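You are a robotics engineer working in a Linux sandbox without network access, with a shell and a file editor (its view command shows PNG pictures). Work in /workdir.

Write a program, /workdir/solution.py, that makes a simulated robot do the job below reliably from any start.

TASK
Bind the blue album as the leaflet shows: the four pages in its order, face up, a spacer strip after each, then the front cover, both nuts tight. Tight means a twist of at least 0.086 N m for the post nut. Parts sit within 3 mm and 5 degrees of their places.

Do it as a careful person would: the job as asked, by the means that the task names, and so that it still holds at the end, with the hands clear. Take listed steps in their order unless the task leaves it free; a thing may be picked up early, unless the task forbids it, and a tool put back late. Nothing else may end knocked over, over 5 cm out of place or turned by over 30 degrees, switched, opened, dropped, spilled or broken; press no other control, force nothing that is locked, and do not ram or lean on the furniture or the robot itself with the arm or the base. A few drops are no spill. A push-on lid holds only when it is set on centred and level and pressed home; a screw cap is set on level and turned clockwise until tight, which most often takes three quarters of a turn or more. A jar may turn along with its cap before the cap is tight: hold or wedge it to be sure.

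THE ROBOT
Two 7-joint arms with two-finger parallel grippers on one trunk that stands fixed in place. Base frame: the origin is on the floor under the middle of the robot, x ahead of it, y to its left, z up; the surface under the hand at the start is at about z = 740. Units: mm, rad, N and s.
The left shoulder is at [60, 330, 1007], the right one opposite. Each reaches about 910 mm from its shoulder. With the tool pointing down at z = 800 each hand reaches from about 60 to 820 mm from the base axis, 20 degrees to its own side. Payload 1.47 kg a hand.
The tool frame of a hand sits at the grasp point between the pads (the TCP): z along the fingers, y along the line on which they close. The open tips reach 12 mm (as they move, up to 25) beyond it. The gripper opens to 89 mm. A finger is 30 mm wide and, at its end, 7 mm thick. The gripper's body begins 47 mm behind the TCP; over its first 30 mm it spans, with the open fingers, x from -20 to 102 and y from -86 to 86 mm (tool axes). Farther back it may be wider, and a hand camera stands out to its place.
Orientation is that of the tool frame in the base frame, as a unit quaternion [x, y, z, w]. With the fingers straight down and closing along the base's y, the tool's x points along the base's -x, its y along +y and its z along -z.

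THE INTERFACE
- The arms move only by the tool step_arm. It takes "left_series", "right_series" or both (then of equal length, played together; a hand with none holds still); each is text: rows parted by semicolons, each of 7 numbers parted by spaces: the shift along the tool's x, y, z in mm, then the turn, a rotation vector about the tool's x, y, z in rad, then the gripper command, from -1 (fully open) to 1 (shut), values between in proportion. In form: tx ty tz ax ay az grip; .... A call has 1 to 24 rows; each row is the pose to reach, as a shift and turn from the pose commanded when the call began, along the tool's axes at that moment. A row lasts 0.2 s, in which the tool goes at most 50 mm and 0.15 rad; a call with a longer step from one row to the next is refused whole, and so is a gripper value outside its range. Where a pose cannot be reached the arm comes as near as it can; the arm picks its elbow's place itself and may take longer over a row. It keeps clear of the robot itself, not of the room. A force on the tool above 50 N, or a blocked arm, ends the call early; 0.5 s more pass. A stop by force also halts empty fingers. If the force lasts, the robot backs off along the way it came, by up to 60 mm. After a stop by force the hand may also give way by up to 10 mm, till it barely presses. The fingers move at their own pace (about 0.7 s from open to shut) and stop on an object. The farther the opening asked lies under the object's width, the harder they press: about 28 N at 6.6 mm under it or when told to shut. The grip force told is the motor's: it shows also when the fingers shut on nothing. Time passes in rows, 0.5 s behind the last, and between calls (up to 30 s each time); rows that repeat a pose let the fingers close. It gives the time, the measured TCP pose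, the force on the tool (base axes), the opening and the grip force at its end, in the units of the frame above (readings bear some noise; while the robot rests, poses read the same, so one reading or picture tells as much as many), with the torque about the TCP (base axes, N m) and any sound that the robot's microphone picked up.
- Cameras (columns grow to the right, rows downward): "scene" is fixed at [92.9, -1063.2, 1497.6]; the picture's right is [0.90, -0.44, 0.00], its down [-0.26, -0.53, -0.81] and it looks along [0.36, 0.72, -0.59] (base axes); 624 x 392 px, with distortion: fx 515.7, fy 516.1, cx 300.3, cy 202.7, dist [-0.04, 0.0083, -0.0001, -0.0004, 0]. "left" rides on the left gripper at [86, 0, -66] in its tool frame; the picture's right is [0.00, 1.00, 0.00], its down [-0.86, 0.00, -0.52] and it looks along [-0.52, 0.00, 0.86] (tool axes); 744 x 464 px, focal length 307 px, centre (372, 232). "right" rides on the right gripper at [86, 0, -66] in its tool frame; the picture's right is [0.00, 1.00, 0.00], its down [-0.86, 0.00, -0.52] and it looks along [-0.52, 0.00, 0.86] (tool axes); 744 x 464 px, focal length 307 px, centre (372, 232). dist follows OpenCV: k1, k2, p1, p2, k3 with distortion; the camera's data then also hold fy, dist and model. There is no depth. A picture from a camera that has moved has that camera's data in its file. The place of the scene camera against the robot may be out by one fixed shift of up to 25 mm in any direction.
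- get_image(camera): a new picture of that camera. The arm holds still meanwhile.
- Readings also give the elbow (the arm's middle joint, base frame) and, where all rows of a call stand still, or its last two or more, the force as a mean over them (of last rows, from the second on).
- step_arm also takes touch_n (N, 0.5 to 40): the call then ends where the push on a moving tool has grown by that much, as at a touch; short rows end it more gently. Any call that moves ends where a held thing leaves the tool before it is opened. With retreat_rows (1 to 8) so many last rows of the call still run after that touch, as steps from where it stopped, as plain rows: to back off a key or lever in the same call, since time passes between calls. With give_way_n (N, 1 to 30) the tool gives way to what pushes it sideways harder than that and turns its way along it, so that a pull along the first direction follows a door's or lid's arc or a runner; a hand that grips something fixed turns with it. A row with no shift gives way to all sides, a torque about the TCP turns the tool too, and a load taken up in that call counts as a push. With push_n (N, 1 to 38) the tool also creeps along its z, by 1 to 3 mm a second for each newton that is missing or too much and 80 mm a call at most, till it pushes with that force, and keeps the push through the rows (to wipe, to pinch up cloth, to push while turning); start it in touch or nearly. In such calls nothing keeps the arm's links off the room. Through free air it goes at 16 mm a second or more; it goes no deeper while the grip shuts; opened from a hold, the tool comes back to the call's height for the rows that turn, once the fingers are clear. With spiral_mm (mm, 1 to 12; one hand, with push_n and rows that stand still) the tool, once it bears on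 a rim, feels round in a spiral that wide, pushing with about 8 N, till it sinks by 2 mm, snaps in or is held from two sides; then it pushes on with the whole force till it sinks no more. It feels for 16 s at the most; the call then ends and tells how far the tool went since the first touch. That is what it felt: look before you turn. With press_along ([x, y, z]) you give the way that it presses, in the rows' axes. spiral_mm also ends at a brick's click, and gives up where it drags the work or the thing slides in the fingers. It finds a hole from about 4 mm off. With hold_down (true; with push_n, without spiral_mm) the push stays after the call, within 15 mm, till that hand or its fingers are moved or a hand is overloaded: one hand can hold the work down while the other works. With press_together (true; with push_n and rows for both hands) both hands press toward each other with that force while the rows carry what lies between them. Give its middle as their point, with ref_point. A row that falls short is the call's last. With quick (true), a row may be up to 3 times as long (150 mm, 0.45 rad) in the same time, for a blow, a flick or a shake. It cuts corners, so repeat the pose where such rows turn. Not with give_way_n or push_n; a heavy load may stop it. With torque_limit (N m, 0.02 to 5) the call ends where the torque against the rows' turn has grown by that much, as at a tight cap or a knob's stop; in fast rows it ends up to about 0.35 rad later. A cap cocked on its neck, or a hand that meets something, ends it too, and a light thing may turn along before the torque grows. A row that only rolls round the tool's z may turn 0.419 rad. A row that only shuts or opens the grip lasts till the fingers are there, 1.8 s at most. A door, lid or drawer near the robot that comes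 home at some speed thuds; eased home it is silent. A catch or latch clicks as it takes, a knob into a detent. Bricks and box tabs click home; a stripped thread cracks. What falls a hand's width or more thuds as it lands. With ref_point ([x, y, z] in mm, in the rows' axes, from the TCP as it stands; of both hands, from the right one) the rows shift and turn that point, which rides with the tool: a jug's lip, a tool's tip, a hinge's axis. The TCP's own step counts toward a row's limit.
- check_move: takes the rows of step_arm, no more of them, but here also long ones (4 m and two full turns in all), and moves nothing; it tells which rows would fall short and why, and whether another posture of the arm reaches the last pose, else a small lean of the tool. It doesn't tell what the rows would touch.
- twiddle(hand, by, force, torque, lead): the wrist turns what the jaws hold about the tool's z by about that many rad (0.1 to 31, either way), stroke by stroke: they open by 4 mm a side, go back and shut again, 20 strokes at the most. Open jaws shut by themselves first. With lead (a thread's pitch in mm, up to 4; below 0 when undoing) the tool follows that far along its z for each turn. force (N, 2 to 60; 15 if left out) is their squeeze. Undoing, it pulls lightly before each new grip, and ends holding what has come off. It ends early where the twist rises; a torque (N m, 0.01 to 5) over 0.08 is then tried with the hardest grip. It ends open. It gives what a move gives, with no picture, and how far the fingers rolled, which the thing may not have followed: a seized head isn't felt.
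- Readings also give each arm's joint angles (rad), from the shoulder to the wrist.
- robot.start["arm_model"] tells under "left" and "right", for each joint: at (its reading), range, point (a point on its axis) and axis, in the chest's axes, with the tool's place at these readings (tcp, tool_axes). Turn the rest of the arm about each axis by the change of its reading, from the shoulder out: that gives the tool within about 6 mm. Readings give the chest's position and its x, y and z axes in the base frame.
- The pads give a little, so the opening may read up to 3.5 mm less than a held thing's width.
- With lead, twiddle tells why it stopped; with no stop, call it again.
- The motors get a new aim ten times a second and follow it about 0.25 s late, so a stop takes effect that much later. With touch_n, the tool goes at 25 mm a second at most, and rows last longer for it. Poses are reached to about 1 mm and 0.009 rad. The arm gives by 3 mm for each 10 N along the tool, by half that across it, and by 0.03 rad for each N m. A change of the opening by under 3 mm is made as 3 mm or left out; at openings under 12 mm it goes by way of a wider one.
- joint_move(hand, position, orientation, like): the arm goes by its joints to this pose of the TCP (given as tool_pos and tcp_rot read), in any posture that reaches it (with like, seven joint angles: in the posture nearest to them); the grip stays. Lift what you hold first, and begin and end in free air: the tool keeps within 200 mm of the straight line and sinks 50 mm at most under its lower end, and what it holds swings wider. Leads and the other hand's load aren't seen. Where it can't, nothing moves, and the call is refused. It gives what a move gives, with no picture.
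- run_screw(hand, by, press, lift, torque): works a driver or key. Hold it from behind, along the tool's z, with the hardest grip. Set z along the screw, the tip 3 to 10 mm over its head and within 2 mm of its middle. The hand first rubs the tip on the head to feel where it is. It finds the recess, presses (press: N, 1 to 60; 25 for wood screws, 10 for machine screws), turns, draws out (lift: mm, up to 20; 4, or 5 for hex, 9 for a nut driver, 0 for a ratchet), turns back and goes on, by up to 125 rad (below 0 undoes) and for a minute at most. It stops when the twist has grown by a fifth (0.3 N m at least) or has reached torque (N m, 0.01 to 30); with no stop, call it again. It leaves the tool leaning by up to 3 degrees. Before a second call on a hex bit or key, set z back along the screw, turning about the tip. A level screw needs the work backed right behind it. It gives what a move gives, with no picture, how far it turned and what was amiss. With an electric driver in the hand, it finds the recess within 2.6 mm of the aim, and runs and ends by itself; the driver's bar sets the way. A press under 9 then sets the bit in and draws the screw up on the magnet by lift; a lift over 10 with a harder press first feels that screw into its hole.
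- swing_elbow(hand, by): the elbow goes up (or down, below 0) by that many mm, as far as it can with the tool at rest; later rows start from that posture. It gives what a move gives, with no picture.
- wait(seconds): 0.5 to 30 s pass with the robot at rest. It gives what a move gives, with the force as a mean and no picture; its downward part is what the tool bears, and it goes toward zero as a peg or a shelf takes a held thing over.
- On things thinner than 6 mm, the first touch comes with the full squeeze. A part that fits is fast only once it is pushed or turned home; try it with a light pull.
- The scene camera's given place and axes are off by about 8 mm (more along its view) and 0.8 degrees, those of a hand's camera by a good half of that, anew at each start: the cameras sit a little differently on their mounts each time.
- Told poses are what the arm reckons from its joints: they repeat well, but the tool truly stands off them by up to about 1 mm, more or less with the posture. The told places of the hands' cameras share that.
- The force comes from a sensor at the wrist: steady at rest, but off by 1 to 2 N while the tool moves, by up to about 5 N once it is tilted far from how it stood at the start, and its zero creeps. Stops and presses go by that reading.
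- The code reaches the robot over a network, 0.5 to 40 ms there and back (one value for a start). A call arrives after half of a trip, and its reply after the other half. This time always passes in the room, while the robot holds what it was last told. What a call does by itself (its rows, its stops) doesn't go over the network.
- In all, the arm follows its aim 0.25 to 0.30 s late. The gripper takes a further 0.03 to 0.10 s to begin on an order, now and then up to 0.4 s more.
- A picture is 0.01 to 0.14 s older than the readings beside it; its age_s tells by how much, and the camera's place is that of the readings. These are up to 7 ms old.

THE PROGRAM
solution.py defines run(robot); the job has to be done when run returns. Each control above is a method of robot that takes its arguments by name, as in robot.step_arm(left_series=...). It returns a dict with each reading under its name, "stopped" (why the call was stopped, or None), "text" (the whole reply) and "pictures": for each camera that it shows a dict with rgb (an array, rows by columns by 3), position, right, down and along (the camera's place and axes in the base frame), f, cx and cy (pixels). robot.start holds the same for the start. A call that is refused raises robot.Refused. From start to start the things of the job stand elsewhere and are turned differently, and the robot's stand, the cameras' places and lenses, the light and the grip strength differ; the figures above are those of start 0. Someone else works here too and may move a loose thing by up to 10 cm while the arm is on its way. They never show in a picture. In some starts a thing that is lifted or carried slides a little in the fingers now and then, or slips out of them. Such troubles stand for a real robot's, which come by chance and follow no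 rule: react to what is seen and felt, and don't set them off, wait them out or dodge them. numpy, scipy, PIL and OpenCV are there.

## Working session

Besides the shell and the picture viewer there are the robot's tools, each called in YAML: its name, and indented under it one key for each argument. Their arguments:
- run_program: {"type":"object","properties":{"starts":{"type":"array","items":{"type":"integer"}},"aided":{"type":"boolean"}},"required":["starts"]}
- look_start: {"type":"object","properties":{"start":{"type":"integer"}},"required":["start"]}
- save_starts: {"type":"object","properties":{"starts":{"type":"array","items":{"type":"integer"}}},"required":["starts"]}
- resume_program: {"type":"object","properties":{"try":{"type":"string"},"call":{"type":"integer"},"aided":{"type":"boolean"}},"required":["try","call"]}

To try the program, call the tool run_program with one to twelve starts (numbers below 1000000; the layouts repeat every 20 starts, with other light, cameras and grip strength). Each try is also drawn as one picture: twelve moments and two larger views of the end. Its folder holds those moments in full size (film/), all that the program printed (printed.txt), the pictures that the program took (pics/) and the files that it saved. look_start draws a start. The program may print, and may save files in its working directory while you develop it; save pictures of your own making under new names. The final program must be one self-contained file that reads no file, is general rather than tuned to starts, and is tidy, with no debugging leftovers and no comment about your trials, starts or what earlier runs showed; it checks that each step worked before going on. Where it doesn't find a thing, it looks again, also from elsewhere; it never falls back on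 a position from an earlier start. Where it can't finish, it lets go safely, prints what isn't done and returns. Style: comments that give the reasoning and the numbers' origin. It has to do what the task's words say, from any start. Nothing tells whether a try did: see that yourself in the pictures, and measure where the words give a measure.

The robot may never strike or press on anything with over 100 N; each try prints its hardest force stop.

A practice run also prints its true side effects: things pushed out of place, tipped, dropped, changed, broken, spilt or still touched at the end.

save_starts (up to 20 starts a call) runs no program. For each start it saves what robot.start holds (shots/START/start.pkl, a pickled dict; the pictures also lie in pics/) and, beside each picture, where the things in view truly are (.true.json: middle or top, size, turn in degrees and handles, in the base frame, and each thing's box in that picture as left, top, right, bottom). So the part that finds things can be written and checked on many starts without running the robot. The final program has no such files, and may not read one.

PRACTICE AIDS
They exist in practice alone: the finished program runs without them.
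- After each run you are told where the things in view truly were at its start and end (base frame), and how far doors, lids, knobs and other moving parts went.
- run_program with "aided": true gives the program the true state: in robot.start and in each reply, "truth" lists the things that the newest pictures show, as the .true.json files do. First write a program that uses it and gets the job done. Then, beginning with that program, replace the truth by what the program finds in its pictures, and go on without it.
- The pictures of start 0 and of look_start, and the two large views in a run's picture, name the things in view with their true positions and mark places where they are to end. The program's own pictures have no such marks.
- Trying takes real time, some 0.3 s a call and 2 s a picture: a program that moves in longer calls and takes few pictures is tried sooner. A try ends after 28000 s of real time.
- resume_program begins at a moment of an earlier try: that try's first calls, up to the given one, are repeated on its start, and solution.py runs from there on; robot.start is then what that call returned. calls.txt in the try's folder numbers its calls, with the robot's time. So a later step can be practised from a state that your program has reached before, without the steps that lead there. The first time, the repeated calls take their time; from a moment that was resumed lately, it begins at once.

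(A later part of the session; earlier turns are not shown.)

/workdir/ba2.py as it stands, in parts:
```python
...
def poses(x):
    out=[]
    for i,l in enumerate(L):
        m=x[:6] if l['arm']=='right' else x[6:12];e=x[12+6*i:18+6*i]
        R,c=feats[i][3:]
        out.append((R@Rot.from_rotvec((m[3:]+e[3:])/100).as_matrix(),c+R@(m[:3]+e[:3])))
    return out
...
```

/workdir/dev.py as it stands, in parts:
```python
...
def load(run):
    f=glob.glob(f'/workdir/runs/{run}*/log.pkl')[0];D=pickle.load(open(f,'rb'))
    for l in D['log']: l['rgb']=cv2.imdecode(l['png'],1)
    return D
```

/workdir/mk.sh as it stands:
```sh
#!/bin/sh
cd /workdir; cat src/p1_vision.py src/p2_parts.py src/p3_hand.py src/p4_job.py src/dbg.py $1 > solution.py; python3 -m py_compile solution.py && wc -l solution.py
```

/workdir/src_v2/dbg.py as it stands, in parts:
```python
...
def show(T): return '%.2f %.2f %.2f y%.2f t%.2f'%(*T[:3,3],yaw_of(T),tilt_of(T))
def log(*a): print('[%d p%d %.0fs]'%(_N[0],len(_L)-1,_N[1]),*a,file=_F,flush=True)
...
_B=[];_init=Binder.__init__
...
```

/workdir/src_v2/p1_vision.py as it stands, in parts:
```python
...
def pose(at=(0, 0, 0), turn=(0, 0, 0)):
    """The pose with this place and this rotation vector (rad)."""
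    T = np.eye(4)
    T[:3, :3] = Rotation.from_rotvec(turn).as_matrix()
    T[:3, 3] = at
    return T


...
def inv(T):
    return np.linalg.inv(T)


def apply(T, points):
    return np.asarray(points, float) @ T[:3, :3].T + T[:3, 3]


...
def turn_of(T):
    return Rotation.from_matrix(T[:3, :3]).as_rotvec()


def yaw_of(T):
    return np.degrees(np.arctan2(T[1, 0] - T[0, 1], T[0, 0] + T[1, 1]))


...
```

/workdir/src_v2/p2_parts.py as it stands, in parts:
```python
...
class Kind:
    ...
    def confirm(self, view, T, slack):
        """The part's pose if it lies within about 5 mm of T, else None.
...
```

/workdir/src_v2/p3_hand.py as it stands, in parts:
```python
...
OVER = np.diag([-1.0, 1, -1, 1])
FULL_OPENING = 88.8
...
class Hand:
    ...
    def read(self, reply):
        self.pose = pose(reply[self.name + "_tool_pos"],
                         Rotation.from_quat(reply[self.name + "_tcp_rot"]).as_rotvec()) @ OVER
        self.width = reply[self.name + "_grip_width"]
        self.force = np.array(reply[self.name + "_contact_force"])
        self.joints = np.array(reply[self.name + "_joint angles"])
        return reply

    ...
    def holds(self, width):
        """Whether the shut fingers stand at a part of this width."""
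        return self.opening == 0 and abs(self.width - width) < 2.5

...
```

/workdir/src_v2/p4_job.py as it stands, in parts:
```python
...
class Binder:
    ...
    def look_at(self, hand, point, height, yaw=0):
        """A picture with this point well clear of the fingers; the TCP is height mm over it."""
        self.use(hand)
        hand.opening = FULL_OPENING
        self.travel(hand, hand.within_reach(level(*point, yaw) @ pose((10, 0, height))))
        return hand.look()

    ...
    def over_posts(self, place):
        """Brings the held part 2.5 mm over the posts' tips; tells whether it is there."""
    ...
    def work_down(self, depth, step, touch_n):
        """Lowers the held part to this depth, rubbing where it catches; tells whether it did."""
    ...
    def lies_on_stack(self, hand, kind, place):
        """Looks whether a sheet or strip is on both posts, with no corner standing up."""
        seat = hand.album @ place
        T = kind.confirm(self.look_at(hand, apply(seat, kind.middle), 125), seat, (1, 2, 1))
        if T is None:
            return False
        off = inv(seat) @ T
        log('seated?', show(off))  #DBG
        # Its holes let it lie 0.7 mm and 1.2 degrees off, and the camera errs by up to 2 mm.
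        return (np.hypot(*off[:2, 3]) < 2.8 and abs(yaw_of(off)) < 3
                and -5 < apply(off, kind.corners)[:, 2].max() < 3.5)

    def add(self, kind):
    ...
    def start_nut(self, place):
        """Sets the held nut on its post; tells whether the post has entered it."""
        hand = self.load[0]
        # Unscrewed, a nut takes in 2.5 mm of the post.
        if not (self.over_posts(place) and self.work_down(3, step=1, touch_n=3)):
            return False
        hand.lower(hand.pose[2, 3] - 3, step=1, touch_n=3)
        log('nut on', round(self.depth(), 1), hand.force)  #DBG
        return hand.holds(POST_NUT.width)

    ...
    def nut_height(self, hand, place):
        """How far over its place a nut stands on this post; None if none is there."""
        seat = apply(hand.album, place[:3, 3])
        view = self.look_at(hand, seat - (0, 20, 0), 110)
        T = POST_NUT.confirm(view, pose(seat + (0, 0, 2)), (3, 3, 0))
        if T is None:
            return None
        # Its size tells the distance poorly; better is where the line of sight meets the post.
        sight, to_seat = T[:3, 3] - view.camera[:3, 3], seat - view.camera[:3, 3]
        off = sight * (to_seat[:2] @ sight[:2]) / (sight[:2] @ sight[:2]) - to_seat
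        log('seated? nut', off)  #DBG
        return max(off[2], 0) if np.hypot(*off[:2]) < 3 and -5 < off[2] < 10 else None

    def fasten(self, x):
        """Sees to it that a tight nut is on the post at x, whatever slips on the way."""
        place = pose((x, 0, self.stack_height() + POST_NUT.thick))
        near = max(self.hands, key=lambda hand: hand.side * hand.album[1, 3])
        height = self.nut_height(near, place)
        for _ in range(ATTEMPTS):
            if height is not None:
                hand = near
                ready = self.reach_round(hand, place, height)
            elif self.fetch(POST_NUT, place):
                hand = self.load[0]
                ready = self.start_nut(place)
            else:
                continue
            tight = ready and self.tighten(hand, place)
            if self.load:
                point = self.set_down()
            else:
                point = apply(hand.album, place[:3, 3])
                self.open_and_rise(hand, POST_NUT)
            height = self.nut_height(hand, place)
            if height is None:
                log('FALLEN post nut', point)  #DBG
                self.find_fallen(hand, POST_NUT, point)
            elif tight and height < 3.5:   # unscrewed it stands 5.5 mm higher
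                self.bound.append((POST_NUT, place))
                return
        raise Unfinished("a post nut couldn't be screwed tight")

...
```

```bash
cd /workdir; grep -n -B12 -A60 'FALLEN front cover' runs/018_start50/dbg.txt | cut -c1-170 | head -110
```

```text
208-[232 p59 344s] EXTRA get_image {'taken': ''}
209-[232 p60 344s] in hand [0.8] 0.28 -82.18 25.76 y-0.16 t0.09 was 0.50 -82.50 25.78 y0.00 t0.08
210-[238 p60 351s] EXTRA step_arm {'stopped in row 12 (left hand)': "the force on the tool changed by as much as was asked; the commanded pose now lies on the row's line,
211-[238 p60 351s] work 0 11 9.1 -0.13 -0.44 54.86 y-0.22 t0.37 [ 0.1 -0.2  0.3]
212-[239 p60 356s] work 1.0 11 10.8 -0.23 0.61 53.20 y-0.22 t0.35 [ 0.  -0.3 -0.6]
213-[240 p60 356s] EXTRA get_image {'taken': ''}
214-[240 p61 356s] in hand [0.75] 0.55 -82.06 25.68 y-0.05 t0.15 was 0.28 -82.18 25.76 y-0.16 t0.09
215-[240 p61 356s] work 0 10.5 10.8 -0.34 0.47 53.20 y-0.33 t0.33 [ 0.  -0.3 -0.6]
216-[241 p61 358s] seat 1.7 [-0.1  0.  -0.5]
217-[245 p61 362s] EXTRA get_image {'taken': ''}
218-[245 p62 362s] confirm front cover 0.82 633.88 69.31 803.86 y-0.26 t0.68 True
219-[245 p62 362s] seated? -0.68 0.53 -2.12 y-0.30 t0.68
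220:[245 p62 362s] FALLEN front cover [634.61   0.78 805.97]
221-[247 p62 363s] EXTRA get_image {'taken': ''}
222-[247 p63 363s] seen [('blue', '633.23 69.28 803.65 y-0.27 t0.36')]
223-[247 p63 363s] cost (np.int64(0), 0, 0, np.float64(-69.27621981456586), np.float64(0.3070474879351366))
224-[247 p63 363s] FETCH front cover left 633.23 69.28 803.65 y-0.27 t0.36 hold 0.00 -82.00 25.50 y0.00 t0.00
225-[249 p63 372s] EXTRA get_image {'taken': ''}
226-[249 p64 372s] confirm front cover 0.83 634.09 69.45 803.72 y-0.20 t0.68 True
227-[255 p64 377s] EXTRA get_image {'taken': ''}
228-[255 p65 377s] confirm front cover 0.85 634.24 69.19 803.96 y-0.28 t0.46 True
229-[257 p65 380s] EXTRA step_arm {'stopped in row 7 (left hand)': "the force on the tool changed by as much as was asked; the commanded pose now lies on the row's line, 
230-[257 p65 380s] down 0.21 -0.31 -1.13 y-0.18 t0.34 [-0.1  0.2  0.8]
231-[258 p65 382s] grip 30.0 0.41 -0.20 0.07 y-0.18 t0.47 [0.  0.1 2.6]
232-[261 p65 384s] EXTRA get_image {'taken': ''}
233-[261 p66 384s] in hand [0.8] 0.34 -82.28 25.69 y-0.29 t0.51 was 0.41 -82.20 25.57 y-0.18 t0.47
234-[264 p66 390s] work 0 11 11.0 -0.30 -0.43 53.05 y-0.09 t0.21 [-0.1  0.  -0.1]
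235-[265 p66 390s] EXTRA get_image {'taken': ''}
236-[265 p67 390s] in hand [0.76] 0.16 -82.16 25.95 y-0.31 t0.50 was 0.34 -82.28 25.69 y-0.29 t0.51
237-[265 p67 390s] work 0 10.5 11.2 -0.12 -0.53 52.84 y-0.07 t0.22 [-0.1  0.  -0.1]
238-[266 p67 391s] seat 1.9 [-0.2  0.2 -0.5]
239-[270 p67 395s] EXTRA get_image {'taken': ''}
240-[270 p68 395s] confirm front cover 0.83 634.07 68.35 803.69 y-0.22 t0.55 True
241-[270 p68 395s] seated? -0.49 -0.43 -2.28 y-0.26 t0.55
242:[270 p68 395s] FALLEN front cover [634.61   0.78 805.97]
243-[272 p68 396s] EXTRA get_image {'taken': ''}
244-[272 p69 396s] seen [('blue', '633.09 68.17 804.15 y0.08 t0.59')]
245-[272 p69 396s] cost (np.int64(0), 0, 0, np.float64(-68.16711471856958), np.float64(0.11171997676274259))
246-[272 p69 396s] FETCH front cover left 633.09 68.17 804.15 y0.08 t0.59 hold 0.00 -82.00 25.50 y0.00 t0.00
247-[274 p69 404s] EXTRA get_image {'taken': ''}
248-[274 p70 404s] confirm front cover 0.87 634.09 68.42 803.75 y-0.04 t0.68 True
249-[277 p70 406s] EXTRA get_image {'taken': ''}
250-[277 p71 406s] confirm front cover 0.86 634.11 68.55 803.69 y-0.11 t0.54 True
251-[279 p71 410s] EXTRA step_arm {'stopped in row 7 (left hand)': "the force on the tool changed by as much as was asked; the commanded pose now lies on the row's line, 
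252-[279 p71 410s] down 0.26 -0.24 -0.89 y-0.23 t0.03 [0.  0.2 0.9]
253-[280 p71 411s] grip 30.0 0.35 -0.13 0.31 y-0.23 t0.11 [-0.2  0.3  2.4]
254-[283 p71 414s] EXTRA get_image {'taken': ''}
255-[283 p72 414s] in hand [0.78] 0.03 -82.07 25.45 y-0.11 t0.35 was 0.35 -82.13 25.81 y-0.23 t0.11
256-[285 p72 418s] work 0 11 11.4 0.23 -0.00 52.59 y-0.15 t0.10 [-0.1  0.1 -0.5]
257-[286 p72 418s] EXTRA get_image {'taken': ''}
258-[286 p73 418s] in hand [0.78] -0.35 -82.30 25.43 y-0.14 t0.42 was 0.03 -82.07 25.45 y-0.11 t0.35
259-[286 p73 418s] work 0 10.5 11.4 0.54 0.21 52.60 y-0.13 t0.17 [-0.1  0.1 -0.5]
260-[287 p73 420s] seat 1.7 [ 0.   0.2 -0.2]
261-[291 p73 423s] EXTRA get_image {'taken': ''}
262-[291 p74 423s] confirm front cover 0.83 634.10 68.94 804.18 y-0.16 t0.66 True
263-[291 p74 423s] seated? -0.46 0.16 -1.79 y-0.20 t0.66
264:[291 p74 423s] FALLEN front cover [634.61   0.78 805.97]
265-[293 p74 425s] EXTRA get_image {'taken': ''}
266-[293 p75 425s] seen [('blue', '635.19 69.10 802.68 y-0.39 t1.12')]
267-[293 p75 425s] cost (np.int64(0), 0, 0, np.float64(-69.09998814757623), np.float64(0.4257646475682293))
268-[293 p75 425s] FETCH front cover left 635.19 69.10 802.68 y-0.39 t1.12 hold 0.00 -82.00 25.50 y0.00 t0.00
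269-[295 p75 435s] EXTRA get_image {'taken': ''}
270-[295 p76 435s] confirm front cover 0.84 634.42 69.09 803.59 y-0.21 t0.55 True
271-[297 p76 436s] EXTRA get_image {'taken': ''}
272-[297 p77 436s] confirm front cover 0.86 634.77 69.09 803.98 y-0.16 t0.42 True
273-[299 p77 439s] EXTRA step_arm {'stopped in row 6 (left hand)': "the force on the tool changed by as much as was asked; the commanded pose now lies on the row's line, 
274-[299 p77 439s] down 0.11 -0.22 -1.20 y-0.41 t0.22 [-0.1  0.1  0.8]
275-[300 p77 441s] grip 30.0 -0.19 -0.01 0.40 y-0.41 t0.11 [ 0.2 -0.8  2.6]
276-[303 p77 444s] EXTRA get_image {'taken': ''}
277-[303 p78 444s] in hand [0.82] 0.13 -82.18 25.82 y-0.13 t0.32 was -0.19 -82.01 25.90 y-0.41 t0.11
278-[305 p78 448s] work 0 11 10.4 -0.20 0.51 53.56 y0.09 t0.28 [-0.1  0.  -0.6]
279-[306 p78 448s] EXTRA get_image {'taken': ''}
280-[306 p79 448s] in hand [0.78] -0.09 -81.96 25.85 y-0.15 t0.21 was 0.13 -82.18 25.82 y-0.13 t0.32
281-[306 p79 448s] work 0 10.5 10.5 0.03 0.27 53.48 y0.12 t0.18 [-0.1  0.  -0.6]
282-[307 p79 449s] seat 2.2 [-0.1  0.1  0.4]
283-[311 p79 453s] EXTRA get_image {'taken': ''}
284-[311 p80 453s] confirm front cover 0.85 633.87 69.57 803.98 y0.07 t0.48 True
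285-[311 p80 453s] seated? -0.69 0.79 -1.99 y0.03 t0.48
286-[313 p80 455s] EXTRA get_image {'taken': ''}
287-[313 p81 455s] confirm post nut 0.21 667.34 68.86 826.68 y0.04 t0.01 False
288-[313 p81 455s] cost (np.int64(0), 0, 0, np.float64(113.58591782495304), np.float64(0.035130063082846164))
289-[313 p81 455s] FETCH post nut left 546.92 -113.59 764.57 y-0.00 t0.02 hold 0.00 0.00 9.50 y0.00 t0.00
290-[315 p81 457s] EXTRA get_image {'taken': ''}
291-[315 p82 457s] confirm post nut 1.0 547.13 -112.44 765.16 y-0.00 t0.07 True
292-[320 p82 462s] EXTRA get_image {'taken': ''}
293-[320 p83 462s] confirm post nut 1.0 546.88 -112.63 765.91 y-0.00 t0.12 True
294-[323 p83 465s] down -0.35 0.34 4.49 y0.11 t0.13 [-0.2 -0.1  0.1]
295-[324 p83 466s] grip 24.3 0.15 -0.56 4.69 y0.11 t0.54 [ 0.  -0.3  0.3]
296-[327 p83 471s] EXTRA get_image {'taken': ''}
297-[327 p84 471s] in hand [0.96] 0.48 -0.00 14.69 y0.11 t0.54 was 0.15 -0.56 14.19 y0.11 t0.54
298-[331 p84 476s] work 0 3 2.7 31.73 0.16 73.34 y-0.03 t0.21 [ 0.4 -0.4  1.1]
299-[332 p84 477s] EXTRA step_arm {'stopped in row 4 (left hand)': "the force on the tool changed by as much as was asked; the commanded pose now lies on the row's line, 
300-[332 p84 477s] nut on 2.7 [ 0.5 -0.3  0.6]
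301-[333 p84 537s] EXTRA twiddle {'fingers rolled': 16.057, 'strokes': 6}
302-[333 p84 537s] twiddled 37.5 0.54 -0.50 18.53 y-20.90 t0.32
303-[339 p84 603s] EXTRA twiddle {'fingers rolled': 15.708, 'strokes': 6}
304-[339 p84 603s] twiddled 37.5 0.04 -0.50 16.23 y-21.60 t0.83
305-[342 p84 648s] STOP twiddle the twist at the wrist rose to the torque asked for
306-[342 p84 648s] EXTRA twiddle {'fingers rolled': 6.336, 'strokes': 5}
307-[342 p84 648s] twiddled 36.7 0.04 -1.00 15.63 y144.07 t0.16
308-[348 p84 664s] STOP twiddle the twist at the wrist rose to the torque asked for
309-[348 p84 664s] EXTRA twiddle {'fingers rolled': 0.017, 'strokes': 2}
310-[348 p84 664s] twiddled 35.6 -0.46 0.10 15.73 y142.15 t0.11
311-[352 p84 676s] joint_move left 0 [-1.84  1.04  2.16  2.36 -0.8   1.55 -2.46]
312-[354 p84 679s] EXTRA get_image {'taken': ''}
313-[354 p85 679s] confirm post nut 1.0 665.44 68.36 823.28 y0.04 t0.02 True
314-[354 p85 679s] seated? -1.13 -0.44 -0.69 y-0.00 t0.02
315-[356 p85 681s] EXTRA get_image {'taken': ''}
316-[356 p86 681s] confirm post nut 0.18 602.85 65.94 825.04 y0.04 t0.00 False
317-[356 p86 681s] cost (np.int64(0), 0, 0, np.float64(-114.58036787058839), np.float64(0.03513007411604008))
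```

```bash
cd /workdir; python3 - <<'E'
import re
p='src/p4_job.py';s=open(p).read()
def rep(a,b):
    global s
    assert s.count(a)==1,(s.count(a),a)
    s=s.replace(a,b)
rep('''        # Unscrewed, a nut takes in 2.5 mm of the post.
        if not (self.over_posts(place) and self.work_down(3, step=1, touch_n=3)):
''','''        # Seen at a slant, a nut's rim lies 0.6 mm nearer the camera than its bore. Unscrewed,
        # the bore takes in 2.5 mm of the post.
        if not (self.over_posts(place @ pose((-0.6, 0, 0))) and self.work_down(3, step=1, touch_n=3)):
''')
rep('''        T = kind.confirm(self.look_at(hand, apply(seat, kind.middle), 125), seat, (1, 2, 1))
        if T is None:
            return False
        off = inv(seat) @ T
        log('seated?', show(off))  #DBG
        # Its holes let it lie 0.7 mm and 1.2 degrees off, and the camera errs by up to 2 mm.
        return (np.hypot(*off[:2, 3]) < 2.8 and abs(yaw_of(off)) < 3
                and -5 < apply(off, kind.corners)[:, 2].max() < 3.5)
''','''        for yaw in (0, 50):   # wood on the yellow page shows poorly in some lights
            view = self.look_at(hand, apply(seat, kind.middle), 125, yaw * hand.side)
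            T = kind.confirm(view, seat, (1, 2, 1))
            if T is None:
                continue
            off = inv(seat) @ T
            log('seated?', show(off))  #DBG
            # Its holes let it lie 0.7 mm and 1.2 degrees off, and the camera errs by up to 2 mm.
            if (np.hypot(*off[:2, 3]) < 2.8 and abs(yaw_of(off)) < 3
                    and -5 < apply(off, kind.corners)[:, 2].max() < 3.5):
                return True
        return False
''')
rep("and -5 < off[2] < 10 else None","and -7 < off[2] < 9 else None")
rep("elif tight and height < 3.5:   # unscrewed it stands 5.5 mm higher","elif tight and height < 2.5:   # unscrewed it stands 5.5 mm higher")
open(p,'w').write(s)
E
cat > src/chaos.py <<'E'
# practice only: lets go of the load now and then while carrying
import random as _rnd
_rng=_rnd.Random()
_play=Hand.play
_drops={}
def play(self,poses,**g):
    b=_B[0]
    if not _drops: _rng.seed(int(abs(b.robot.start['left_tool_pos'][0]*1000+b.robot.start['right_tool_pos'][1]*77)+b.robot.start['pictures']['left']['rgb'].sum())); _drops['x']=0
    if b.load and b.load[0] is self and self.opening==0 and not g and len(poses)>4 and self.holds(b.load[1].width):
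        kind=b.load[1];key=(kind.name,len(b.bound))
        far=np.linalg.norm((poses[-1][:2,3]-self.pose[:2,3]))
        if far>60 and key not in _drops and _rng.random()<CHAOS.get(kind.name.split()[-1],0):
            _drops[key]=1
            n=len(poses);at=_rng.randrange(max(0,n//3),n-2)
            rows=[]
            for i,T in enumerate(poses+[poses[-1]]*(n<24)):
                step = OVER @ inv(self.pose) @ T @ OVER
                grip=1-2*(kind.width+7)/FULL_OPENING if at<=i<at+2 else 1
                rows.append(" ".join(f"{v:.4f}" for v in (*step[:3, 3], *turn_of(step), grip)))
            log('NOTE chaos drop',kind.name,at,n,show(inv(self.album)@poses[at]@inv(b.load[2])))
            return self.read(self.robot.step_arm(**{self.name+'_series':'; '.join(rows)}))['stopped']
    return _play(self,poses,**g)
Hand.play=play
CHAOS={'page':0.25,'strip':0.35,'cover':0.3,'nut':0.8}
E
./mk.sh src/chaos.py
```

```text
1254 solution.py
```

run_program:
  starts: [100,101,102,103,104,105,106,107]

```text
start 100: the program ran to its end; ended at 671 s after 406 calls; force stops 0; side effects: none; picture: runs/020_start100/film.png
truly, at the start (base frame, mm): pink page middle [435.0, -264.0, 755.0], turned -88.0 degrees; spacer strip middle [435.0, -395.0, 753.0], turned -87.0 degrees; yellow page middle [590.0, 166.0, 755.0], turned -93.0 degrees; spacer strip middle [435.0, 295.0, 753.0], turned -92.0 degrees; black page middle [590.0, -264.0, 755.0], turned -92.0 degrees; spacer strip middle [590.0, -395.0, 753.0], turned -93.0 degrees; teal page middle [435.0, 166.0, 755.0], turned -87.0 degrees; spacer strip middle [590.0, 295.0, 753.0], turned -88.0 degrees; front cover middle [422.0, -50.0, 755.0], turned -92.0 degrees; post nut middle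 [498.0, -163.0, 757.0], turned -90.0 degrees; post nut middle [498.0, 63.0, 757.0], turned -90.0 degrees; grey project board middle [510.0, -50.0, 747.0], turned -90.0 degrees; back cover middle [585.0, -50.0, 781.0], turned -90.0 degrees; album leaflet middle [793.0, -128.0, 873.0], turned -92.0 degrees
truly, at the end (base frame, mm): pink page middle [585.0, -49.0, 759.0], turned -90.0 degrees; spacer strip middle [529.0, -137.0, 759.0], turned -89.0 degrees; yellow page middle [586.0, -49.0, 771.0], turned -90.0 degrees; spacer strip middle [586.0, 19.0, 784.0], turned -89.0 degrees; black page middle [587.0, -48.0, 782.0], turned -89.0 degrees; spacer strip middle [586.0, 18.0, 772.0], turned -90.0 degrees; teal page middle [588.0, -48.0, 794.0], turned -89.0 degrees; spacer strip middle [586.0, 18.0, 760.0], turned -90.0 degrees; front cover middle [422.0, -50.0, 755.0], turned -92.0 degrees; post nut middle [497.0, -163.0, 757.0], turned -90.0 degrees; post nut middle [498.0, 63.0, 757.0], turned -90.0 degrees; grey project board middle [510.0, -50.0, 747.0], turned -90.0 degrees; back cover middle [585.0, -49.0, 781.0], turned -90.0 degrees
Not done: the spacer strip couldn't be put on - on the posts so far: ['pink page', 'spacer strip', 'yellow page', 'spacer strip', 'black page', 'spacer strip', 'teal page']

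start 101: the program ran to its end; ended at 707 s after 361 calls; force stops 0; side effects: none; picture: runs/020_start101/film.png
truly, at the start (base frame, mm): pink page middle [435.0, -264.0, 755.0], turned -88.0 degrees; spacer strip middle [435.0, -395.0, 753.0], turned -87.0 degrees; yellow page middle [590.0, 166.0, 755.0], turned -93.0 degrees; spacer strip middle [435.0, 295.0, 753.0], turned -92.0 degrees; black page middle [590.0, -264.0, 755.0], turned -92.0 degrees; spacer strip middle [590.0, -395.0, 753.0], turned -93.0 degrees; teal page middle [435.0, 166.0, 755.0], turned -87.0 degrees; spacer strip middle [590.0, 295.0, 753.0], turned -88.0 degrees; front cover middle [422.0, -50.0, 755.0], turned -92.0 degrees; post nut middle [498.0, -163.0, 757.0], turned -90.0 degrees; post nut middle [498.0, 63.0, 757.0], turned -90.0 degrees; grey project board middle [510.0, -50.0, 747.0], turned -90.0 degrees; back cover middle [585.0, -50.0, 781.0], turned -90.0 degrees
truly, at the end (base frame, mm): pink page middle [584.0, -49.0, 759.0], turned -90.0 degrees; yellow page middle [585.0, -49.0, 770.0], turned -90.0 degrees; black page middle [585.0, -49.0, 782.0], turned -90.0 degrees; teal page middle [584.0, -49.0, 794.0], turned -90.0 degrees; spacer strip middle [585.0, 18.0, 796.0], turned -90.0 degrees; front cover middle [488.0, -43.0, 781.0], turned -84.0 degrees; post nut middle [498.0, -163.0, 757.0], turned -90.0 degrees; grey project board middle [510.0, -50.0, 747.0], turned -90.0 degrees; back cover middle [585.0, -50.0, 781.0], turned -90.0 degrees
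Not done: no front cover was found - on the posts so far: ['pink page', 'spacer strip', 'yellow page', 'spacer strip', 'black page', 'spacer strip', 'teal page', 'spacer strip']

start 102: the program ran to its end; ended at 1207 s after 514 calls; force stops 0; side effects: none; picture: runs/020_start102/film.png
truly, at the start (base frame, mm): pink page middle [385.0, -264.0, 755.0], turned -88.0 degrees; spacer strip middle [398.0, -408.0, 753.0], turned 80.0 degrees; yellow page middle [540.0, 166.0, 755.0], turned -93.0 degrees; spacer strip middle [385.0, 295.0, 753.0], turned -92.0 degrees; black page middle [540.0, -264.0, 755.0], turned -92.0 degrees; spacer strip middle [540.0, -395.0, 753.0], turned -93.0 degrees; teal page middle [385.0, 166.0, 755.0], turned -87.0 degrees; spacer strip middle [540.0, 295.0, 753.0], turned -88.0 degrees; front cover middle [372.0, -50.0, 755.0], turned -92.0 degrees; post nut middle [448.0, -163.0, 757.0], turned -90.0 degrees; post nut middle [448.0, 63.0, 757.0], turned -90.0 degrees; grey project board middle [460.0, -50.0, 747.0], turned -90.0 degrees; back cover middle [535.0, -50.0, 781.0], turned -90.0 degrees; album leaflet middle [764.0, -119.0, 873.0], turned -96.0 degrees
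truly, at the end (base frame, mm): pink page middle [535.0, -49.0, 759.0], turned -90.0 degrees; spacer strip middle [534.0, 18.0, 760.0], turned 90.0 degrees; yellow page middle [534.0, -49.0, 771.0], turned -90.0 degrees; spacer strip middle [535.0, 18.0, 772.0], turned -90.0 degrees; black page middle [536.0, -48.0, 782.0], turned -90.0 degrees; spacer strip middle [528.0, 47.0, 758.0], turned 2.0 degrees; teal page middle [535.0, -48.0, 794.0], turned -90.0 degrees; spacer strip middle [535.0, 19.0, 784.0], turned -90.0 degrees; front cover middle [372.0, -50.0, 755.0], turned -92.0 degrees; post nut middle [448.0, -163.0, 757.0], turned -90.0 degrees; post nut middle [448.0, 63.0, 757.0], turned -90.0 degrees; grey project board middle [460.0, -50.0, 747.0], turned -90.0 degrees; back cover middle [535.0, -50.0, 781.0], turned -90.0 degrees; napkin middle [730.0, 511.0, 767.0], its own corners [[629.0, 617.0, 785.0], [667.0, 480.0, 740.0], [822.0, 416.0, 748.0], [881.0, 497.0, 755.0]], 23% lying open
Not done: no spacer strip was found - on the posts so far: ['pink page', 'spacer strip', 'yellow page', 'spacer strip', 'black page', 'spacer strip', 'teal page']

start 103: the program ran to its end; ended at 333 s after 114 calls; force stops 0; side effects: none; picture: runs/020_start103/film.png
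truly, at the start (base frame, mm): pink page middle [435.0, -264.0, 755.0], turned -88.0 degrees; spacer strip middle [435.0, -395.0, 753.0], turned -87.0 degrees; yellow page middle [590.0, 166.0, 755.0], turned -93.0 degrees; spacer strip middle [435.0, 295.0, 753.0], turned -92.0 degrees; black page middle [590.0, -264.0, 755.0], turned -92.0 degrees; spacer strip middle [590.0, -395.0, 753.0], turned -93.0 degrees; teal page middle [435.0, 166.0, 755.0], turned -87.0 degrees; spacer strip middle [590.0, 295.0, 753.0], turned -88.0 degrees; front cover middle [422.0, -50.0, 755.0], turned -92.0 degrees; post nut middle [498.0, -163.0, 757.0], turned -90.0 degrees; post nut middle [498.0, 63.0, 757.0], turned -90.0 degrees; grey project board middle [510.0, -50.0, 747.0], turned -90.0 degrees; back cover middle [585.0, -50.0, 781.0], turned -90.0 degrees
truly, at the end (base frame, mm): pink page middle [485.0, -193.0, 767.0], turned -88.0 degrees; spacer strip middle [435.0, -395.0, 753.0], turned -87.0 degrees; yellow page middle [590.0, 166.0, 755.0], turned -93.0 degrees; spacer strip middle [435.0, 295.0, 753.0], turned -92.0 degrees; black page middle [590.0, -264.0, 755.0], turned -92.0 degrees; spacer strip middle [590.0, -395.0, 753.0], turned -93.0 degrees; teal page middle [435.0, 166.0, 755.0], turned -87.0 degrees; spacer strip middle [590.0, 295.0, 753.0], turned -88.0 degrees; front cover middle [422.0, -50.0, 755.0], turned -92.0 degrees; post nut middle [498.0, 63.0, 757.0], turned -90.0 degrees; grey project board middle [510.0, -50.0, 747.0], turned -90.0 degrees; back cover middle [585.0, -50.0, 781.0], turned -90.0 degrees
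Not done: no pink page was found - on the posts so far: []

start 104: the program ran to its end; ended at 1742 s after 666 calls; force stops 0; side effects: none; picture: runs/020_start104/film.png
truly, at the start (base frame, mm): pink page middle [485.0, -164.0, 755.0], turned -88.0 degrees; spacer strip middle [485.0, -295.0, 753.0], turned -87.0 degrees; yellow page middle [640.0, 266.0, 755.0], turned -93.0 degrees; spacer strip middle [485.0, 395.0, 753.0], turned -92.0 degrees; black page middle [640.0, -164.0, 755.0], turned -92.0 degrees; spacer strip middle [624.0, -292.0, 753.0], turned 107.0 degrees; teal page middle [485.0, 266.0, 755.0], turned -87.0 degrees; spacer strip middle [640.0, 395.0, 753.0], turned -88.0 degrees; front cover middle [472.0, 50.0, 755.0], turned -92.0 degrees; post nut middle [548.0, -63.0, 757.0], turned -90.0 degrees; post nut middle [548.0, 163.0, 757.0], turned -90.0 degrees; grey project board middle [560.0, 50.0, 747.0], turned -90.0 degrees; back cover middle [635.0, 50.0, 781.0], turned -90.0 degrees
truly, at the end (base frame, mm): pink page middle [635.0, 51.0, 759.0], turned -90.0 degrees; spacer strip middle [635.0, 118.0, 772.0], turned -90.0 degrees; yellow page middle [635.0, 51.0, 771.0], turned -90.0 degrees; spacer strip middle [605.0, 194.0, 758.0], turned -177.0 degrees; black page middle [636.0, 51.0, 782.0], turned -89.0 degrees; spacer strip middle [635.0, 119.0, 760.0], turned 89.0 degrees; teal page middle [635.0, 52.0, 794.0], turned -90.0 degrees; spacer strip middle [635.0, 118.0, 784.0], turned -89.0 degrees; front cover middle [472.0, 50.0, 755.0], turned -92.0 degrees; post nut middle [548.0, -63.0, 757.0], turned -91.0 degrees; post nut middle [548.0, 163.0, 757.0], turned -90.0 degrees; grey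 project board middle [560.0, 50.0, 747.0], turned -90.0 degrees; back cover middle [635.0, 50.0, 781.0], turned -90.0 degrees
Not done: the spacer strip couldn't be put on - on the posts so far: ['pink page', 'spacer strip', 'yellow page', 'spacer strip', 'black page', 'spacer strip', 'teal page']

start 105: the program ran to its end; ended at 641 s after 382 calls; force stops 0; side effects: none; picture: runs/020_start105/film.png
truly, at the start (base frame, mm): pink page middle [335.0, -114.0, 755.0], turned -88.0 degrees; spacer strip middle [335.0, -245.0, 753.0], turned -87.0 degrees; yellow page middle [490.0, 316.0, 755.0], turned -93.0 degrees; spacer strip middle [335.0, 445.0, 753.0], turned -92.0 degrees; black page middle [490.0, -114.0, 755.0], turned -92.0 degrees; spacer strip middle [490.0, -245.0, 753.0], turned -93.0 degrees; teal page middle [335.0, 316.0, 755.0], turned -87.0 degrees; spacer strip middle [499.0, 429.0, 753.0], turned 79.0 degrees; front cover middle [322.0, 100.0, 755.0], turned -92.0 degrees; post nut middle [398.0, -13.0, 757.0], turned -90.0 degrees; post nut middle [398.0, 213.0, 757.0], turned -90.0 degrees; grey project board middle [410.0, 100.0, 747.0], turned -90.0 degrees; back cover middle [485.0, 100.0, 781.0], turned -90.0 degrees; album leaflet middle [745.0, 57.0, 873.0], turned -75.0 degrees
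truly, at the end (base frame, mm): pink page middle [489.0, 104.0, 762.0], turned -93.0 degrees; yellow page middle [489.0, 103.0, 774.0], turned -93.0 degrees; spacer strip middle [492.0, 170.0, 802.0], turned -93.0 degrees; black page middle [489.0, 103.0, 786.0], turned -93.0 degrees; teal page middle [488.0, 103.0, 797.0], turned -93.0 degrees; front cover middle [456.0, 96.0, 808.0], turned -118.0 degrees; post nut middle [398.0, -13.0, 757.0], turned -90.0 degrees; post nut middle [496.0, 207.0, 757.0], turned 43.0 degrees; back cover middle [489.0, 102.0, 785.0], turned -93.0 degrees; grey project board middle [410.0, 100.0, 747.0], turned -90.0 degrees
Not done: a post nut couldn't be screwed tight - on the posts so far: ['pink page', 'spacer strip', 'yellow page', 'spacer strip', 'black page', 'spacer strip', 'teal page', 'spacer strip', 'front cover']

start 106: the program ran to its end; ended at 1068 s after 462 calls; force stops 0; side effects: none; picture: runs/020_start106/film.png
truly, at the start (base frame, mm): pink page middle [385.0, -214.0, 755.0], turned -88.0 degrees; spacer strip middle [406.0, -346.0, 753.0], turned 87.0 degrees; yellow page middle [540.0, 216.0, 755.0], turned -93.0 degrees; spacer strip middle [385.0, 345.0, 753.0], turned -92.0 degrees; black page middle [540.0, -214.0, 755.0], turned -92.0 degrees; spacer strip middle [540.0, -345.0, 753.0], turned -93.0 degrees; teal page middle [385.0, 216.0, 755.0], turned -87.0 degrees; spacer strip middle [528.0, 362.0, 753.0], turned -4.0 degrees; front cover middle [372.0, 0.0, 755.0], turned -92.0 degrees; post nut middle [448.0, -113.0, 757.0], turned -90.0 degrees; post nut middle [448.0, 113.0, 757.0], turned -90.0 degrees; back cover middle [535.0, 0.0, 781.0], turned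 -90.0 degrees; grey project board middle [460.0, 0.0, 747.0], turned -90.0 degrees; album leaflet middle [743.0, -34.0, 873.0], turned -88.0 degrees
truly, at the end (base frame, mm): pink page middle [535.0, 1.0, 759.0], turned -90.0 degrees; yellow page middle [535.0, 0.0, 771.0], turned -90.0 degrees; black page middle [536.0, 1.0, 783.0], turned -90.0 degrees; teal page middle [535.0, 1.0, 795.0], turned -90.0 degrees; front cover middle [537.0, 0.0, 807.0], turned -90.0 degrees; post nut middle [568.0, 68.0, 813.0], turned -130.0 degrees; post nut middle [494.0, 142.0, 761.0], turned -170.0 degrees; grey project board middle [460.0, 0.0, 747.0], turned -90.0 degrees; back cover middle [536.0, 0.0, 781.0], turned -90.0 degrees; napkin middle [730.0, 561.0, 767.0], its own corners [[629.0, 667.0, 785.0], [667.0, 530.0, 740.0], [822.0, 466.0, 748.0], [881.0, 547.0, 755.0]], 23% lying open
Not done: no post nut was found - on the posts so far: ['pink page', 'spacer strip', 'yellow page', 'spacer strip', 'black page', 'spacer strip', 'teal page', 'spacer strip', 'front cover', 'post nut']

start 107: the program crashed; ended at 447 s after 261 calls; force stops 0; side effects: none; picture: runs/020_start107/film.png
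truly, at the start (base frame, mm): pink page middle [335.0, -214.0, 755.0], turned -88.0 degrees; spacer strip middle [335.0, -345.0, 753.0], turned -87.0 degrees; yellow page middle [490.0, 216.0, 755.0], turned -93.0 degrees; spacer strip middle [335.0, 345.0, 753.0], turned -92.0 degrees; black page middle [490.0, -214.0, 755.0], turned -92.0 degrees; spacer strip middle [507.0, -343.0, 753.0], turned -72.0 degrees; teal page middle [335.0, 216.0, 755.0], turned -87.0 degrees; spacer strip middle [490.0, 345.0, 753.0], turned -88.0 degrees; front cover middle [322.0, 0.0, 755.0], turned -92.0 degrees; post nut middle [398.0, -113.0, 757.0], turned -90.0 degrees; post nut middle [398.0, 113.0, 757.0], turned -90.0 degrees; back cover middle [485.0, 0.0, 781.0], turned -90.0 degrees; grey project board middle [410.0, 0.0, 747.0], turned -90.0 degrees; album leaflet middle [737.0, -72.0, 873.0], turned -101.0 degrees
truly, at the end (base frame, mm): pink page middle [486.0, 1.0, 759.0], turned -90.0 degrees; spacer strip middle [484.0, 68.0, 760.0], turned -90.0 degrees; yellow page middle [486.0, 1.0, 771.0], turned -90.0 degrees; spacer strip middle [484.0, 68.0, 772.0], turned -90.0 degrees; black page middle [485.0, 1.0, 782.0], turned -90.0 degrees; spacer strip middle [484.0, 68.0, 784.0], turned 90.0 degrees; teal page middle [484.0, 1.0, 794.0], turned -90.0 degrees; spacer strip middle [488.0, 156.0, 753.0], turned -89.0 degrees; front cover middle [322.0, 0.0, 755.0], turned -92.0 degrees; post nut middle [398.0, -113.0, 757.0], turned -90.0 degrees; post nut middle [398.0, 113.0, 757.0], turned -90.0 degrees; back cover middle [485.0, 0.0, 781.0], turned -90.0 degrees; grey project board middle [410.0, 0.0, 747.0], turned -90.0 degrees; album leaflet middle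 [737.0, -72.0, 873.0], turned -101.0 degrees; napkin middle [680.0, 561.0, 767.0], its own corners [[579.0, 667.0, 785.0], [617.0, 530.0, 740.0], [772.0, 466.0, 748.0], [831.0, 547.0, 755.0]], 23% lying open
Traceback (most recent call last):
  File "solution.py", line 1227, in run
    try: _run(_R(robot))
         ~~~~^^^^^^^^^^^
  File "solution.py", line 1190, in run
    binder.bind()
    ~~~~~~~~~~~^^
  File "solution.py", line 1174, in bind
    self.add(SPACER)
    ~~~~~~~~^^^^^^^^
  File "solution.py", line 1070, in add
    if not self.fetch(kind, place):
           ~~~~~~~~~~^^^^^^^^^^^^^
  File "solution.py", line 897, in fetch
    return self.pick_up(kind, *plan)
           ~~~~~~~~~~~~^^^^^^^^^^^^^
  File "solution.py", line 923, in pick_up
    self.scan(hand, point)
    ~~~~~~~~~^^^^^^^^^^^^^
  File "solution.py", line 823, in scan
    view = self.look_at(hand, centre[:3, 3], 205, yaw)
  File "solution.py", line 757, in look_at
    self.travel(hand, hand.within_reach(level(*point, yaw) @ pose((10, 0, height))))
    ~~~~~~~~~~~^^^^^^^^^^^^^^^^^^^^^^^^^^^^^^^^^^^^^^^^^^^^^^^^^^^^^^^^^^^^^^^^^^^^^
  File "solution.py", line 748, in travel
    stopped = hand.go(hand.raised(max(clear, T[2, 3])), shifted(T, z=max(clear - T[2, 3], 0)),
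  File "solution.py", line 577, in go
    stopped = self.play(poses[first:first + 22], **guards)
  File "solution.py", line 1252, in play
    return _play(self,poses,**g)
  File "solution.py", line 570, in play
    return self.read(self.robot.step_arm(**series, **guards))["stopped"]
                     ~~~~~~~~~~~~~~~~~~~^^^^^^^^^^^^^^^^^^^^
  File "solution.py", line 1211, in g
    try: o=f(**k)
           ~^^^^^
Refused: row 1 steps farther than a row can; nothing moved
```

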